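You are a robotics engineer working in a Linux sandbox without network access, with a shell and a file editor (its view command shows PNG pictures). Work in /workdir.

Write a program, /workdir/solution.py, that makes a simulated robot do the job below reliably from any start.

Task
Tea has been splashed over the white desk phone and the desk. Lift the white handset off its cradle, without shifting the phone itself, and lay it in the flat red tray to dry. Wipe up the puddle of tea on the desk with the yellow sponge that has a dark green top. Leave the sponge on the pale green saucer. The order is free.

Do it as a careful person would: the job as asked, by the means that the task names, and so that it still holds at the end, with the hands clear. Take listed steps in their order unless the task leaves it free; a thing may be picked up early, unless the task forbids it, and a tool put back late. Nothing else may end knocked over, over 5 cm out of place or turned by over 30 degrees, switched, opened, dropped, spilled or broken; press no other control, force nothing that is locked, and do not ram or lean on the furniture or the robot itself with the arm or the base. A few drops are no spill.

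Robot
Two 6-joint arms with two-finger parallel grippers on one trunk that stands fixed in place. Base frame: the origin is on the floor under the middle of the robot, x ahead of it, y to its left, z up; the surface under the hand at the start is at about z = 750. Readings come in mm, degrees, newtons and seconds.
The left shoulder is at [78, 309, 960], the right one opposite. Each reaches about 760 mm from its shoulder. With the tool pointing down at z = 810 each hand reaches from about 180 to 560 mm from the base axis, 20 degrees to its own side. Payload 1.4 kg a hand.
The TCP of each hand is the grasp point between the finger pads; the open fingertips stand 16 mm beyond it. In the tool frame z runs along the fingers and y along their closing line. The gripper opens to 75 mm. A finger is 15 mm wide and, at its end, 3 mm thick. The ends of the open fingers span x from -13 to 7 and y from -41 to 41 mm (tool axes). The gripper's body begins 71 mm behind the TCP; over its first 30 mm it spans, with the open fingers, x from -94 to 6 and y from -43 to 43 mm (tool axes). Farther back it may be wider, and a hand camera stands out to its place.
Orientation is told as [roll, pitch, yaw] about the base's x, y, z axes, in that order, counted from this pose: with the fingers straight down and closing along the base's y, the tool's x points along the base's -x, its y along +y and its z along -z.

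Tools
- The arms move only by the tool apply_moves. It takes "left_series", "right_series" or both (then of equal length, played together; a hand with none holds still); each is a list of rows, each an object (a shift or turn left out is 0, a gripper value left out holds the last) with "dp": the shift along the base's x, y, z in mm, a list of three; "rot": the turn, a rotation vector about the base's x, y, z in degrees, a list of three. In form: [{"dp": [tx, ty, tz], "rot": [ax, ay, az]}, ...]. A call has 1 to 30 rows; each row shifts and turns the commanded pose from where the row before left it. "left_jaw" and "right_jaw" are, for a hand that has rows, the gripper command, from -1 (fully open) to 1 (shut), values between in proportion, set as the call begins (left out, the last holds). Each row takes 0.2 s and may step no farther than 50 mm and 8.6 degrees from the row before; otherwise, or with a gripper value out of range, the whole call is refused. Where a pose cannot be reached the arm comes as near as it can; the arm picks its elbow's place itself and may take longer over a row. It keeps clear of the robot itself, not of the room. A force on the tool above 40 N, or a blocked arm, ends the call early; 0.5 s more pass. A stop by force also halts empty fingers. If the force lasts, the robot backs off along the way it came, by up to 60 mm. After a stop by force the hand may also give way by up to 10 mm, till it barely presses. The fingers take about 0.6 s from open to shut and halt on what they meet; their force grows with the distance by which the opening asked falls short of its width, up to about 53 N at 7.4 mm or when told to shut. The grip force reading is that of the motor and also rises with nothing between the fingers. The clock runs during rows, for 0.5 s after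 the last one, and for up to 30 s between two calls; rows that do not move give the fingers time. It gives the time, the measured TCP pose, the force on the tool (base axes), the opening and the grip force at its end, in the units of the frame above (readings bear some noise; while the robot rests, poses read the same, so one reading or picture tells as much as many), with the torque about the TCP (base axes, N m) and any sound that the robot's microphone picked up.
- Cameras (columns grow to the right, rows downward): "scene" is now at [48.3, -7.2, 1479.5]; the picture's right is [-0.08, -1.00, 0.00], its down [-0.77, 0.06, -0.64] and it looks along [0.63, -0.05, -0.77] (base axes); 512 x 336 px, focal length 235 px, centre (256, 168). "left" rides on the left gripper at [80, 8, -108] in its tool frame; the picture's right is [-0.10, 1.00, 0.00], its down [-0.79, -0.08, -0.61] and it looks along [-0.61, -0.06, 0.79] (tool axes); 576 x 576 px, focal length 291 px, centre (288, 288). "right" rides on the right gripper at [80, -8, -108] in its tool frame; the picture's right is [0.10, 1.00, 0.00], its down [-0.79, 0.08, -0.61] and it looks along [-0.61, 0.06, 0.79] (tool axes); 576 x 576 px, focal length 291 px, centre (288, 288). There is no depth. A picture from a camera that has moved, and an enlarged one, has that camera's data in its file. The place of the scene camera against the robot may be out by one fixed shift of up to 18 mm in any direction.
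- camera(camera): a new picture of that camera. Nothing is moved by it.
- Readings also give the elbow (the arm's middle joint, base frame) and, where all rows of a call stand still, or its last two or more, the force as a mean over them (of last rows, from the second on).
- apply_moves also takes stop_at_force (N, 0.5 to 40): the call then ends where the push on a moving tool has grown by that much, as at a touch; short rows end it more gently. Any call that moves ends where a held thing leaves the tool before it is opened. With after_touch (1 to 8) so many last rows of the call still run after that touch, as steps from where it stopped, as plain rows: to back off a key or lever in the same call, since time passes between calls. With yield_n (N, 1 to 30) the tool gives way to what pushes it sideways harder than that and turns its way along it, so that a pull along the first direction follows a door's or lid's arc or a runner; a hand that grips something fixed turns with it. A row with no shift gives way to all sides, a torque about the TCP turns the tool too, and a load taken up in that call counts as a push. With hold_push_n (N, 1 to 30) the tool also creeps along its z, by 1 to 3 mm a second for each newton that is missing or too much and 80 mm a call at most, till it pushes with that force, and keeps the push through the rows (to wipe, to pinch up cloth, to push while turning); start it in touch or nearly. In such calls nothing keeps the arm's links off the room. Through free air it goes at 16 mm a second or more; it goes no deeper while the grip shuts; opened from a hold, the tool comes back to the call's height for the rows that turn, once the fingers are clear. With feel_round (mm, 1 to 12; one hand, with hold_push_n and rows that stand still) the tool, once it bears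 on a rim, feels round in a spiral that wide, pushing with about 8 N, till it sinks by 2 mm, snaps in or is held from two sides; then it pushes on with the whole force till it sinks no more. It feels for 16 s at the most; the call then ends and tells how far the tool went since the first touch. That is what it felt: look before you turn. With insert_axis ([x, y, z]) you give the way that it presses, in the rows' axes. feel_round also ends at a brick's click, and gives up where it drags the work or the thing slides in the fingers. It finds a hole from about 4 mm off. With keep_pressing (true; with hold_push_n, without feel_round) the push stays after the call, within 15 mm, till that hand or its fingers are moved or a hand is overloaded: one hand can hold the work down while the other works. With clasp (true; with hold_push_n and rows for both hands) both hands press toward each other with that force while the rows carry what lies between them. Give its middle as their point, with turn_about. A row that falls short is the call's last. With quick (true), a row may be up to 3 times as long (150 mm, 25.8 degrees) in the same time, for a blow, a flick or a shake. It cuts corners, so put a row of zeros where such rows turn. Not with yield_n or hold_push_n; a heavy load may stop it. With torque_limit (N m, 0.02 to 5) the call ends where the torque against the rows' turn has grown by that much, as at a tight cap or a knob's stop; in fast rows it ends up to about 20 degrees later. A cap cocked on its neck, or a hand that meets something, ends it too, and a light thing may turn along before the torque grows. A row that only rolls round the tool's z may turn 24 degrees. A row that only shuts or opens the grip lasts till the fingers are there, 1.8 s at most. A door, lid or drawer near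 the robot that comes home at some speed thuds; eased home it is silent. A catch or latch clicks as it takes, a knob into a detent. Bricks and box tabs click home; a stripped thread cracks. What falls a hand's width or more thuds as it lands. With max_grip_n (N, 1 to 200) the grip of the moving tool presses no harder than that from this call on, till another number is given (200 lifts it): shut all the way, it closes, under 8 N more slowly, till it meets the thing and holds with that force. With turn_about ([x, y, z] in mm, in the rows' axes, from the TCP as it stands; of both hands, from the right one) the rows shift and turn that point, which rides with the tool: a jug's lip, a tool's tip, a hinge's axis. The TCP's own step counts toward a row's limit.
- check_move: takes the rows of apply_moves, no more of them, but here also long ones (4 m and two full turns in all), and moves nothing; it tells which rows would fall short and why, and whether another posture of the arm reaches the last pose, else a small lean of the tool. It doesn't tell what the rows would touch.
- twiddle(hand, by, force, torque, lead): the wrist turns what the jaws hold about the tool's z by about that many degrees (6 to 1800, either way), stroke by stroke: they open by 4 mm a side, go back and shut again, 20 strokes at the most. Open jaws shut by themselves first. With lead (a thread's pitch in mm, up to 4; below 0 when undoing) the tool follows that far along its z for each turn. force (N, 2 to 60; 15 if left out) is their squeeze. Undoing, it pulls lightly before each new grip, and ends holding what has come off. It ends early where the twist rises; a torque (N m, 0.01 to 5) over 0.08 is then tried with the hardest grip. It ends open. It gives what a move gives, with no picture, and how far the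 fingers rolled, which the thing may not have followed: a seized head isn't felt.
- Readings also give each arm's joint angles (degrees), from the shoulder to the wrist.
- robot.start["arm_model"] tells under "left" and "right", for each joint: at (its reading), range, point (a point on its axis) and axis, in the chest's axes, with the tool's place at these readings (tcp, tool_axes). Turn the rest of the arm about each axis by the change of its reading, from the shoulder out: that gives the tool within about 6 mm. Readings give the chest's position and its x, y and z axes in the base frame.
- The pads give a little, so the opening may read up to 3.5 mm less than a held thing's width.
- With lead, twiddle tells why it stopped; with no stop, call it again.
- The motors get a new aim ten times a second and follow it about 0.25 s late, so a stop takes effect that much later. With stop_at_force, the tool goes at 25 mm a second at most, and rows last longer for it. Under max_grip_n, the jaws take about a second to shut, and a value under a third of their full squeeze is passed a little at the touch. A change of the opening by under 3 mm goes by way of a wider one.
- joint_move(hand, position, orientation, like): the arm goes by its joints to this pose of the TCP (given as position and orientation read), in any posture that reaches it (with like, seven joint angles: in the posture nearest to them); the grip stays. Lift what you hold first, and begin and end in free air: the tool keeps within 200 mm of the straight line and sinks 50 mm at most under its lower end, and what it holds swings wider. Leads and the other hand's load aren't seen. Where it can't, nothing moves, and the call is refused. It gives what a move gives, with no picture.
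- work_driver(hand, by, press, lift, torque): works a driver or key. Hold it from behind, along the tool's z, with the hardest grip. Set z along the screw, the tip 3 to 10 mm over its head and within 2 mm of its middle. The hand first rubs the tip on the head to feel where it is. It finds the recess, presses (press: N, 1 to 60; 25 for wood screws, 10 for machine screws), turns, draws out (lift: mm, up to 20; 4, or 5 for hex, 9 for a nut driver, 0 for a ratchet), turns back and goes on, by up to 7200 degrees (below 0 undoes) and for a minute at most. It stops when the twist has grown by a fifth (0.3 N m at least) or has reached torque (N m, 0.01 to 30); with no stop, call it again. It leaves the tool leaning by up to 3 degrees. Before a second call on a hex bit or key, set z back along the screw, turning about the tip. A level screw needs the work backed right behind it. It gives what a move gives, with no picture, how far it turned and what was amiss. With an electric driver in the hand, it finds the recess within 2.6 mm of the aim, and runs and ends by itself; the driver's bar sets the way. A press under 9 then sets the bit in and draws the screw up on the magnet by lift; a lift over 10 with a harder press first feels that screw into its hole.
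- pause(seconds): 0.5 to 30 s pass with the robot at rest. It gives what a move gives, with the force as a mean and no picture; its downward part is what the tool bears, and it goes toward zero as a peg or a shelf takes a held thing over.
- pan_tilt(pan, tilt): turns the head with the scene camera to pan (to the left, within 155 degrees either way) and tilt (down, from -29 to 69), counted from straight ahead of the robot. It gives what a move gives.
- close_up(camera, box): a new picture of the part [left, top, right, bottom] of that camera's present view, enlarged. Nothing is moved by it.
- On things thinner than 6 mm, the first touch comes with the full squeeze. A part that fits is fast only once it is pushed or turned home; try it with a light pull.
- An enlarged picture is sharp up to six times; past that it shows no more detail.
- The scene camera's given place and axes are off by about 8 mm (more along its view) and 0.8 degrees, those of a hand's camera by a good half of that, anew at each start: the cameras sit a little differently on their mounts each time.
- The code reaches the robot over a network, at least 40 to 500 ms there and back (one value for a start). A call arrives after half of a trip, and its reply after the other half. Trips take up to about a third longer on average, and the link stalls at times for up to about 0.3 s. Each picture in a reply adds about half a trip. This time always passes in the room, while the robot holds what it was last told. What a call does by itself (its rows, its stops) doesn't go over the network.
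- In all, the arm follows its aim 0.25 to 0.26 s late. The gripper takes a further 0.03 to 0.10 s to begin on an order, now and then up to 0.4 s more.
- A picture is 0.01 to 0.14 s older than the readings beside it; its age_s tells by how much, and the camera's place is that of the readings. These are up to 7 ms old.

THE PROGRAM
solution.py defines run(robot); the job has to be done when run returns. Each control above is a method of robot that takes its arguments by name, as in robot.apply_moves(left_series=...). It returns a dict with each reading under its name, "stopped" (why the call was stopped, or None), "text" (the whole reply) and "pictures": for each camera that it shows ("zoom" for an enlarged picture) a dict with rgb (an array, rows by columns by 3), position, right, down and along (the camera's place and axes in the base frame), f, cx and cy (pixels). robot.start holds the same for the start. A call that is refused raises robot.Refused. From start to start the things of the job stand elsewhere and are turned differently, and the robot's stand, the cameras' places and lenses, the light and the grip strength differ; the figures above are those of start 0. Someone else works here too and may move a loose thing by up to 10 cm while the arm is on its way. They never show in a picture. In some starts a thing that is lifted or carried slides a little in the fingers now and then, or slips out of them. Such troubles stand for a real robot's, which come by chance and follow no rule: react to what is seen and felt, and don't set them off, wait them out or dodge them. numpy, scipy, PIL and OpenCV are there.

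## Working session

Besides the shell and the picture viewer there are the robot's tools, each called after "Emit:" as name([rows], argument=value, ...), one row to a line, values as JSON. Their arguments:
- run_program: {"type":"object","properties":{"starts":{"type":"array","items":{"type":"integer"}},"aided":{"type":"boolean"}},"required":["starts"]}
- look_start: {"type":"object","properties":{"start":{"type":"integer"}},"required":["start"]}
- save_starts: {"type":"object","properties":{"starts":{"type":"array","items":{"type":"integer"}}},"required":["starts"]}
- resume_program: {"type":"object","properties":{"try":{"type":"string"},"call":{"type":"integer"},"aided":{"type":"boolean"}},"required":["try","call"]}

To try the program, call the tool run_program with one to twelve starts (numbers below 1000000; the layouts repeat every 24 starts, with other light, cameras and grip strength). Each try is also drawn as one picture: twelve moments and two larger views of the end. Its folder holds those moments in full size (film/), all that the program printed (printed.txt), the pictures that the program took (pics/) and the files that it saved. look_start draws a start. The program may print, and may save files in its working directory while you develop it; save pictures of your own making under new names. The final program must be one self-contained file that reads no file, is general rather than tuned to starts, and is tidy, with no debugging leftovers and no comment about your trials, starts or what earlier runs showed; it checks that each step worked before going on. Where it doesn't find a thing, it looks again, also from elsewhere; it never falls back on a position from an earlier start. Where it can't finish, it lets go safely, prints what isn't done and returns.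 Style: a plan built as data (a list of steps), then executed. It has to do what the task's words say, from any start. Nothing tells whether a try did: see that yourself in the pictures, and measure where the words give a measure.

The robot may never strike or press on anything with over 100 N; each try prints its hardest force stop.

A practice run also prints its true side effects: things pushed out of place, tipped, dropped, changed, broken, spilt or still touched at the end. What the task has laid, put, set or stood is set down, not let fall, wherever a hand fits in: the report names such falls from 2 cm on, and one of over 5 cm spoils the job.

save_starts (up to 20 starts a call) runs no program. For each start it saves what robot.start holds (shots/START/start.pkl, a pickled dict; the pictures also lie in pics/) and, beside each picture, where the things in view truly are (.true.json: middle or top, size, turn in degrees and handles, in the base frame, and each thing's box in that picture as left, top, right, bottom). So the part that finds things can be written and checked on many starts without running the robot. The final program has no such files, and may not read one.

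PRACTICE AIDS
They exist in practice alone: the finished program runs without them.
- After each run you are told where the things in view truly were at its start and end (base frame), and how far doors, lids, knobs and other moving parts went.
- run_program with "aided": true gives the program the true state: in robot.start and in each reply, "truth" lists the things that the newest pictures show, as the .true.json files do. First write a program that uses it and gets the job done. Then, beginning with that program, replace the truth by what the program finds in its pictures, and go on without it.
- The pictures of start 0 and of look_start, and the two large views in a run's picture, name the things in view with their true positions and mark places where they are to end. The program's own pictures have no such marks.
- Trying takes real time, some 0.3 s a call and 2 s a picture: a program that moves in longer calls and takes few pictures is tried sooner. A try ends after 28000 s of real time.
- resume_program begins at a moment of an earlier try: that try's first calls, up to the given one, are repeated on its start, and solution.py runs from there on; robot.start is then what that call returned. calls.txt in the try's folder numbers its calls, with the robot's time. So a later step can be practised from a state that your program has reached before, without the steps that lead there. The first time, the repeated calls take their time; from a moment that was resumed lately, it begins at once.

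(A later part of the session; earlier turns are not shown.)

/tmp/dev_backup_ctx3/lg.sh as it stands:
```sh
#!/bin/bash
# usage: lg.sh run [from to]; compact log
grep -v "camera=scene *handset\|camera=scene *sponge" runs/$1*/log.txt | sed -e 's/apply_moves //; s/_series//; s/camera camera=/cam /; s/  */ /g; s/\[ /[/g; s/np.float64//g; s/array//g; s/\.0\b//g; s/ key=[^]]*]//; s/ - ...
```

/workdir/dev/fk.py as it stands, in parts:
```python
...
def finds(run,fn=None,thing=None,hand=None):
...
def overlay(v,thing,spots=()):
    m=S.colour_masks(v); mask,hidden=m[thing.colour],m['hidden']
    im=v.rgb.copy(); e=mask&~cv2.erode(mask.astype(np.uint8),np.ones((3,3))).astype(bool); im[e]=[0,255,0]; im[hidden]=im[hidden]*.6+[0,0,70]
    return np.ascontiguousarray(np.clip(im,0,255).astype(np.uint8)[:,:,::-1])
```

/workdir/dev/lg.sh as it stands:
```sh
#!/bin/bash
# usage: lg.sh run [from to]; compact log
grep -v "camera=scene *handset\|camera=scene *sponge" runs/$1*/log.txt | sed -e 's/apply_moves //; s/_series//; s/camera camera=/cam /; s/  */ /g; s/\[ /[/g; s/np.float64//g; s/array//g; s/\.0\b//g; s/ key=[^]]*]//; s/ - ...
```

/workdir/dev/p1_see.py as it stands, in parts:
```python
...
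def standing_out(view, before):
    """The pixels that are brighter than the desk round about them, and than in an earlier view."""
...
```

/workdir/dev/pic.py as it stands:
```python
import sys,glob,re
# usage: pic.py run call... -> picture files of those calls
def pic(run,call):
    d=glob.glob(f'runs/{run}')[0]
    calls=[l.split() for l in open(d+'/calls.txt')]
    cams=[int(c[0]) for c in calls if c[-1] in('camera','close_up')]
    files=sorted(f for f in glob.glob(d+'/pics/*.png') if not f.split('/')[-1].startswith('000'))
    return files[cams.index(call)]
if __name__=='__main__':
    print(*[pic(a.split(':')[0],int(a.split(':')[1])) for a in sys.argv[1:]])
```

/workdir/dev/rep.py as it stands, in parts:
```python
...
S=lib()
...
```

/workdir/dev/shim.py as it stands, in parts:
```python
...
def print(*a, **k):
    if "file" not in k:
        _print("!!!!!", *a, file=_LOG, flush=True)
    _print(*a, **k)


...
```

Emit:
run_program(starts=[11,13,14,17,18], aided=true)

```text
start 11: the program ran to its end; ended at 191 s after 158 calls; force stops 0; side effects: none; picture: runs/021_start11/film.png
truly, at the start (base frame, mm): cordless phone handset middle [569.0, 225.0, 811.0], turned -87.0 degrees; void card tray bed top [600.0, -120.0, 754.0], turned -90.0 degrees; sponge middle [409.0, -141.0, 766.0]; saucer middle [523.0, -354.0, 756.0], turned -153.0 degrees; white printer scanner lid middle [570.0, 558.0, 921.0], turned to -0.0 degrees (shut 0.0, open 80.0); void card tray middle [600.0, -120.0, 756.0], turned -90.0 degrees; white printer middle [568.0, 578.0, 841.0], turned -178.0 degrees; desk phone hash key middle [518.0, 105.0, 784.0], slid to -0.0 (shut 0.0, open 2.0); desk phone nine key middle [537.0, 106.0, 788.0], slid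 to -0.0 (shut 0.0, open 2.0); desk phone zero key middle [517.0, 126.0, 783.0], slid to -0.0 (shut 0.0, open 2.0); desk phone six key middle [556.0, 107.0, 792.0], slid to -0.0 (shut 0.0, open 2.0); desk phone eight key middle [536.0, 127.0, 788.0], slid to -0.0 (shut 0.0, open 2.0); desk phone three key middle [575.0, 109.0, 797.0], slid to -0.0 (shut 0.0, open 2.0); desk phone star key middle [516.0, 147.0, 783.0], slid to -0.0 (shut 0.0, open 2.0); desk phone five key middle [555.0, 128.0, 792.0], slid to -0.0 (shut 0.0, open 2.0); desk phone seven key middle [535.0, 148.0, 787.0], slid to -0.0 (shut 0.0, open 2.0)
truly, at the end (base frame, mm): cordless phone handset middle [603.0, -130.0, 772.0], turned -1.0 degrees; void card tray bed top [600.0, -120.0, 754.0], turned -90.0 degrees; sponge middle [529.0, -353.0, 778.0]; saucer middle [523.0, -354.0, 756.0], turned -153.0 degrees; white printer scanner lid middle [570.0, 558.0, 921.0], turned to -0.0 degrees (shut 0.0, open 80.0); gift box cord handle middle [422.0, -755.0, 891.0], turned to 138.0 degrees (shut -25.0, open 138.0); white printer middle [568.0, 578.0, 841.0], turned -178.0 degrees
truly, parts that move: white printer scanner lid turns from 0 (shut) to 80 (open) degrees: -0 at the start, -0 to -0 on the way, -0 at the end; desk phone hash key slides from 0 (shut) to 2 (open) mm: -0 at the start, -0 to -0 on the way, -0 at the end; desk phone nine key slides from 0 (shut) to 2 (open) mm: -0 at the start, -0 to -0 on the way, -0 at the end; desk phone zero key slides from 0 (shut) to 2 (open) mm: -0 at the start, -0 to -0 on the way, -0 at the end; desk phone six key slides from 0 (shut) to 2 (open) mm: -0 at the start, -0 to -0 on the way, -0 at the end; desk phone eight key slides from 0 (shut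) to 2 (open) mm: -0 at the start, -0 to -0 on the way, -0 at the end; desk phone three key slides from 0 (shut) to 2 (open) mm: -0 at the start, -0 to -0 on the way, -0 at the end; desk phone star key slides from 0 (shut) to 2 (open) mm: -0 at the start, -0 to -0 on the way, -0 at the end

start 13: the program ran to its end; ended at 322 s after 206 calls; force stops 0; side effects: none; picture: runs/021_start13/film.png
truly, at the start (base frame, mm): cordless phone handset middle [569.0, 275.0, 811.0], turned -87.0 degrees; void card tray bed top [600.0, -70.0, 754.0], turned -90.0 degrees; sponge middle [337.0, -109.0, 766.0]; saucer middle [434.0, -297.0, 756.0], turned 70.0 degrees; white printer scanner lid middle [570.0, 608.0, 921.0], turned to -0.0 degrees (shut 0.0, open 80.0); white printer middle [568.0, 628.0, 841.0], turned -178.0 degrees; void card tray middle [600.0, -70.0, 756.0], turned -90.0 degrees; desk phone star key middle [516.0, 197.0, 783.0], slid to -0.0 (shut 0.0, open 2.0); desk phone seven key middle [535.0, 198.0, 787.0], slid to -0.0 (shut 0.0, open 2.0); white printer cord middle [689.0, 408.0, 762.0]; desk phone four key middle [553.0, 199.0, 791.0], slid to -0.0 (shut 0.0, open 2.0); desk phone zero key middle [517.0, 176.0, 783.0], slid to -0.0 (shut 0.0, open 2.0); desk phone hash key middle [518.0, 155.0, 784.0], slid to -0.0 (shut 0.0, open 2.0); desk phone one key middle [572.0, 201.0, 796.0], slid to -0.0 (shut 0.0, open 2.0); desk phone eight key middle [536.0, 177.0, 788.0], slid to -0.0 (shut 0.0, open 2.0); desk phone nine key middle [537.0, 156.0, 788.0], slid to -0.0 (shut 0.0, open 2.0)
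truly, at the end (base frame, mm): cordless phone handset middle [569.0, 275.0, 811.0], turned -87.0 degrees; void card tray bed top [600.0, -70.0, 754.0], turned -90.0 degrees; sponge middle [440.0, -295.0, 778.0]; saucer middle [431.0, -305.0, 756.0], turned 64.0 degrees; white printer scanner lid middle [570.0, 608.0, 921.0], turned to -0.0 degrees (shut 0.0, open 80.0); white printer middle [568.0, 628.0, 841.0], turned -178.0 degrees; gift box middle [485.0, -706.0, 838.0], turned -91.0 degrees; desk phone star key middle [516.0, 197.0, 783.0], slid to -0.0 (shut 0.0, open 2.0); desk phone seven key middle [535.0, 198.0, 787.0], slid to -0.0 (shut 0.0, open 2.0); desk phone zero key middle [517.0, 176.0, 783.0], slid to -0.0 (shut 0.0, open 2.0)
truly, parts that move: white printer scanner lid turns from 0 (shut) to 80 (open) degrees: -0 at the start, -0 to -0 on the way, -0 at the end; desk phone star key slides from 0 (shut) to 2 (open) mm: -0 at the start, -0 to -0 on the way, -0 at the end; desk phone seven key slides from 0 (shut) to 2 (open) mm: -0 at the start, -0 to -0 on the way, -0 at the end; desk phone four key slides from 0 (shut) to 2 (open) mm: -0 at the start, -0 to -0 on the way, -0 at the end; desk phone zero key slides from 0 (shut) to 2 (open) mm: -0 at the start, -0 to -0 on the way, -0 at the end; desk phone hash key slides from 0 (shut) to 2 (open) mm: -0 at the start, -0 to -0 on the way, -0 at the end; desk phone one key slides from 0 (shut) to 2 (open) mm: -0 at the start, -0 to -0 on the way, -0 at the end; desk phone eight key slides from 0 (shut) to 2 (open) mm: -0 at the start, -0 to -0 on the way, -0 at the end
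Trouble: the right hand does not see what it was sent to
Trouble: the right hand does not see what it was sent to
Trouble: the right hand was stopped: out of reach
Trouble: the right hand does not see what it was sent to
Trouble: the right hand does not see what it was sent to
Trouble: the right hand does not see what it was sent to
Not done: lay the handset in the tray

start 14: the program ran to its end; ended at 237 s after 150 calls; force stops 0; side effects: none; picture: runs/021_start14/film.png
truly, at the start (base frame, mm): cordless phone handset middle [569.0, 225.0, 811.0], turned -87.0 degrees; void card tray bed top [600.0, -120.0, 754.0], turned -90.0 degrees; sponge middle [333.0, -91.0, 766.0]; saucer middle [368.0, -361.0, 756.0], turned 180.0 degrees; white printer scanner lid middle [570.0, 558.0, 921.0], turned to -0.0 degrees (shut 0.0, open 80.0); white printer middle [568.0, 578.0, 841.0], turned -178.0 degrees; white printer cord middle [689.0, 358.0, 762.0]; desk phone star key middle [516.0, 147.0, 783.0], slid to -0.0 (shut 0.0, open 2.0); desk phone seven key middle [535.0, 148.0, 787.0], slid to -0.0 (shut 0.0, open 2.0); desk phone four key middle [553.0, 149.0, 791.0], slid to -0.0 (shut 0.0, open 2.0); void card tray middle [600.0, -120.0, 756.0], turned -90.0 degrees; desk phone zero key middle [517.0, 126.0, 783.0], slid to -0.0 (shut 0.0, open 2.0); desk phone one key middle [572.0, 151.0, 796.0], slid to -0.0 (shut 0.0, open 2.0); desk phone eight key middle [536.0, 127.0, 788.0], slid to -0.0 (shut 0.0, open 2.0); desk phone middle [578.0, 160.0, 787.0], turned -87.0 degrees; desk phone hash key middle [518.0, 105.0, 784.0], slid to -0.0 (shut 0.0, open 2.0)
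truly, at the end (base frame, mm): cordless phone handset middle [602.0, -127.0, 772.0], turned -3.0 degrees; void card tray bed top [600.0, -120.0, 754.0], turned -90.0 degrees; sponge middle [376.0, -363.0, 778.0]; saucer middle [368.0, -361.0, 756.0], turned 180.0 degrees; white printer scanner lid middle [570.0, 558.0, 921.0], turned to -0.0 degrees (shut 0.0, open 80.0); white printer middle [568.0, 578.0, 841.0], turned -178.0 degrees; desk phone star key middle [516.0, 149.0, 783.0], slid to -0.0 (shut 0.0, open 2.0)
truly, parts that move: white printer scanner lid turns from 0 (shut) to 80 (open) degrees: -0 at the start, -0 to -0 on the way, -0 at the end; desk phone star key slides from 0 (shut) to 2 (open) mm: -0 at the start, -0 to -0 on the way, -0 at the end; desk phone seven key slides from 0 (shut) to 2 (open) mm: -0 at the start, -0 to -0 on the way, -0 at the end; desk phone four key slides from 0 (shut) to 2 (open) mm: -0 at the start, -0 to -0 on the way, -0 at the end; desk phone zero key slides from 0 (shut) to 2 (open) mm: -0 at the start, -0 to -0 on the way, -0 at the end; desk phone one key slides from 0 (shut) to 2 (open) mm: -0 at the start, -0 to -0 on the way, -0 at the end; desk phone eight key slides from 0 (shut) to 2 (open) mm: -0 at the start, -0 to -0 on the way, -0 at the end; desk phone hash key slides from 0 (shut) to 2 (open) mm: -0 at the start, -0 to -0 on the way, -0 at the end

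start 17: the program ran to its end; ended at 246 s after 188 calls; force stops 0; side effects: none; picture: runs/021_start17/film.png
truly, at the start (base frame, mm): cordless phone handset middle [519.0, 175.0, 811.0], turned -87.0 degrees; void card tray bed top [550.0, -170.0, 754.0], turned -90.0 degrees; sponge middle [332.0, -201.0, 766.0]; saucer middle [334.0, -418.0, 756.0], turned -80.0 degrees; white printer scanner lid middle [520.0, 508.0, 921.0], turned to -0.0 degrees (shut 0.0, open 80.0); white printer middle [518.0, 528.0, 841.0], turned -178.0 degrees; void card tray middle [550.0, -170.0, 756.0], turned -90.0 degrees; desk phone hash key middle [468.0, 55.0, 784.0], slid to -0.0 (shut 0.0, open 2.0); desk phone star key middle [466.0, 97.0, 783.0], slid to -0.0 (shut 0.0, open 2.0); desk phone nine key middle [487.0, 56.0, 788.0], slid to -0.0 (shut 0.0, open 2.0); desk phone seven key middle [485.0, 98.0, 787.0], slid to -0.0 (shut 0.0, open 2.0); desk phone six key middle [506.0, 58.0, 792.0], slid to -0.0 (shut 0.0, open 2.0); desk phone zero key middle [467.0, 76.0, 783.0], slid to -0.0 (shut 0.0, open 2.0); desk phone four key middle [503.0, 99.0, 791.0], slid to -0.0 (shut 0.0, open 2.0); white printer cord middle [639.0, 308.0, 762.0]; desk phone eight key middle [486.0, 77.0, 788.0], slid to -0.0 (shut 0.0, open 2.0)
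truly, at the end (base frame, mm): cordless phone handset middle [556.0, -181.0, 772.0], turned 0.0 degrees; void card tray bed top [550.0, -170.0, 754.0], turned -90.0 degrees; sponge middle [338.0, -417.0, 778.0]; saucer middle [334.0, -418.0, 756.0], turned -80.0 degrees; white printer scanner lid middle [520.0, 508.0, 921.0], turned to -0.0 degrees (shut 0.0, open 80.0); white printer middle [518.0, 528.0, 841.0], turned -178.0 degrees; gift box cord handle middle [372.0, -805.0, 891.0], turned to 138.0 degrees (shut -25.0, open 138.0)
truly, parts that move: white printer scanner lid turns from 0 (shut) to 80 (open) degrees: -0 at the start, -0 to -0 on the way, -0 at the end; desk phone hash key slides from 0 (shut) to 2 (open) mm: -0 at the start, -0 to -0 on the way, -0 at the end; desk phone star key slides from 0 (shut) to 2 (open) mm: -0 at the start, -0 to -0 on the way, -0 at the end; desk phone nine key slides from 0 (shut) to 2 (open) mm: -0 at the start, -0 to -0 on the way, -0 at the end; desk phone seven key slides from 0 (shut) to 2 (open) mm: -0 at the start, -0 to -0 on the way, -0 at the end; desk phone six key slides from 0 (shut) to 2 (open) mm: -0 at the start, -0 to -0 on the way, -0 at the end; desk phone zero key slides from 0 (shut) to 2 (open) mm: -0 at the start, -0 to -0 on the way, -0 at the end; desk phone four key slides from 0 (shut) to 2 (open) mm: -0 at the start, -0 to -0 on the way, -0 at the end

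start 18: the program ran to its end; ended at 212 s after 173 calls; force stops 0; side effects: none; picture: runs/021_start18/film.png
truly, at the start (base frame, mm): cordless phone handset middle [569.0, 225.0, 811.0], turned -87.0 degrees; void card tray bed top [600.0, -120.0, 754.0], turned -90.0 degrees; sponge middle [350.0, -154.0, 766.0]; saucer middle [432.0, -419.0, 756.0], turned -83.0 degrees; white printer scanner lid middle [570.0, 558.0, 921.0], turned to -0.0 degrees (shut 0.0, open 80.0); white printer middle [568.0, 578.0, 841.0], turned -178.0 degrees; desk phone star key middle [516.0, 147.0, 783.0], slid to -0.0 (shut 0.0, open 2.0); desk phone seven key middle [535.0, 148.0, 787.0], slid to -0.0 (shut 0.0, open 2.0); desk phone zero key middle [517.0, 126.0, 783.0], slid to -0.0 (shut 0.0, open 2.0); void card tray middle [600.0, -120.0, 756.0], turned -90.0 degrees; desk phone four key middle [553.0, 149.0, 791.0], slid to -0.0 (shut 0.0, open 2.0); desk phone eight key middle [536.0, 127.0, 788.0], slid to -0.0 (shut 0.0, open 2.0); desk phone one key middle [572.0, 151.0, 796.0], slid to -0.0 (shut 0.0, open 2.0); desk phone hash key middle [518.0, 105.0, 784.0], slid to -0.0 (shut 0.0, open 2.0); desk phone five key middle [555.0, 128.0, 792.0], slid to -0.0 (shut 0.0, open 2.0); desk phone nine key middle [537.0, 106.0, 788.0], slid to -0.0 (shut 0.0, open 2.0)
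truly, at the end (base frame, mm): cordless phone handset middle [613.0, -135.0, 772.0], turned -4.0 degrees; void card tray bed top [600.0, -120.0, 754.0], turned -90.0 degrees; sponge middle [440.0, -421.0, 778.0]; saucer middle [432.0, -419.0, 756.0], turned -83.0 degrees; white printer scanner lid middle [570.0, 558.0, 921.0], turned to -0.0 degrees (shut 0.0, open 80.0); gift box cord handle middle [422.0, -755.0, 891.0], turned to 138.0 degrees (shut -25.0, open 138.0); white printer middle [568.0, 578.0, 841.0], turned -178.0 degrees; desk phone star key middle [515.0, 146.0, 783.0], slid to -0.0 (shut 0.0, open 2.0)
truly, parts that move: white printer scanner lid turns from 0 (shut) to 80 (open) degrees: -0 at the start, -0 to -0 on the way, -0 at the end; desk phone star key slides from 0 (shut) to 2 (open) mm: -0 at the start, -0 to -0 on the way, -0 at the end; desk phone seven key slides from 0 (shut) to 2 (open) mm: -0 at the start, -0 to -0 on the way, -0 at the end; desk phone zero key slides from 0 (shut) to 2 (open) mm: -0 at the start, -0 to -0 on the way, -0 at the end; desk phone four key slides from 0 (shut) to 2 (open) mm: -0 at the start, -0 to -0 on the way, -0 at the end; desk phone eight key slides from 0 (shut) to 2 (open) mm: -0 at the start, -0 to -0 on the way, -0 at the end; desk phone one key slides from 0 (shut) to 2 (open) mm: -0 at the start, -0 to -0 on the way, -0 at the end; desk phone hash key slides from 0 (shut) to 2 (open) mm: -0 at the start, -0 to -0 on the way, -0 at the end
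Trouble: the left hand does not hold the handset
```

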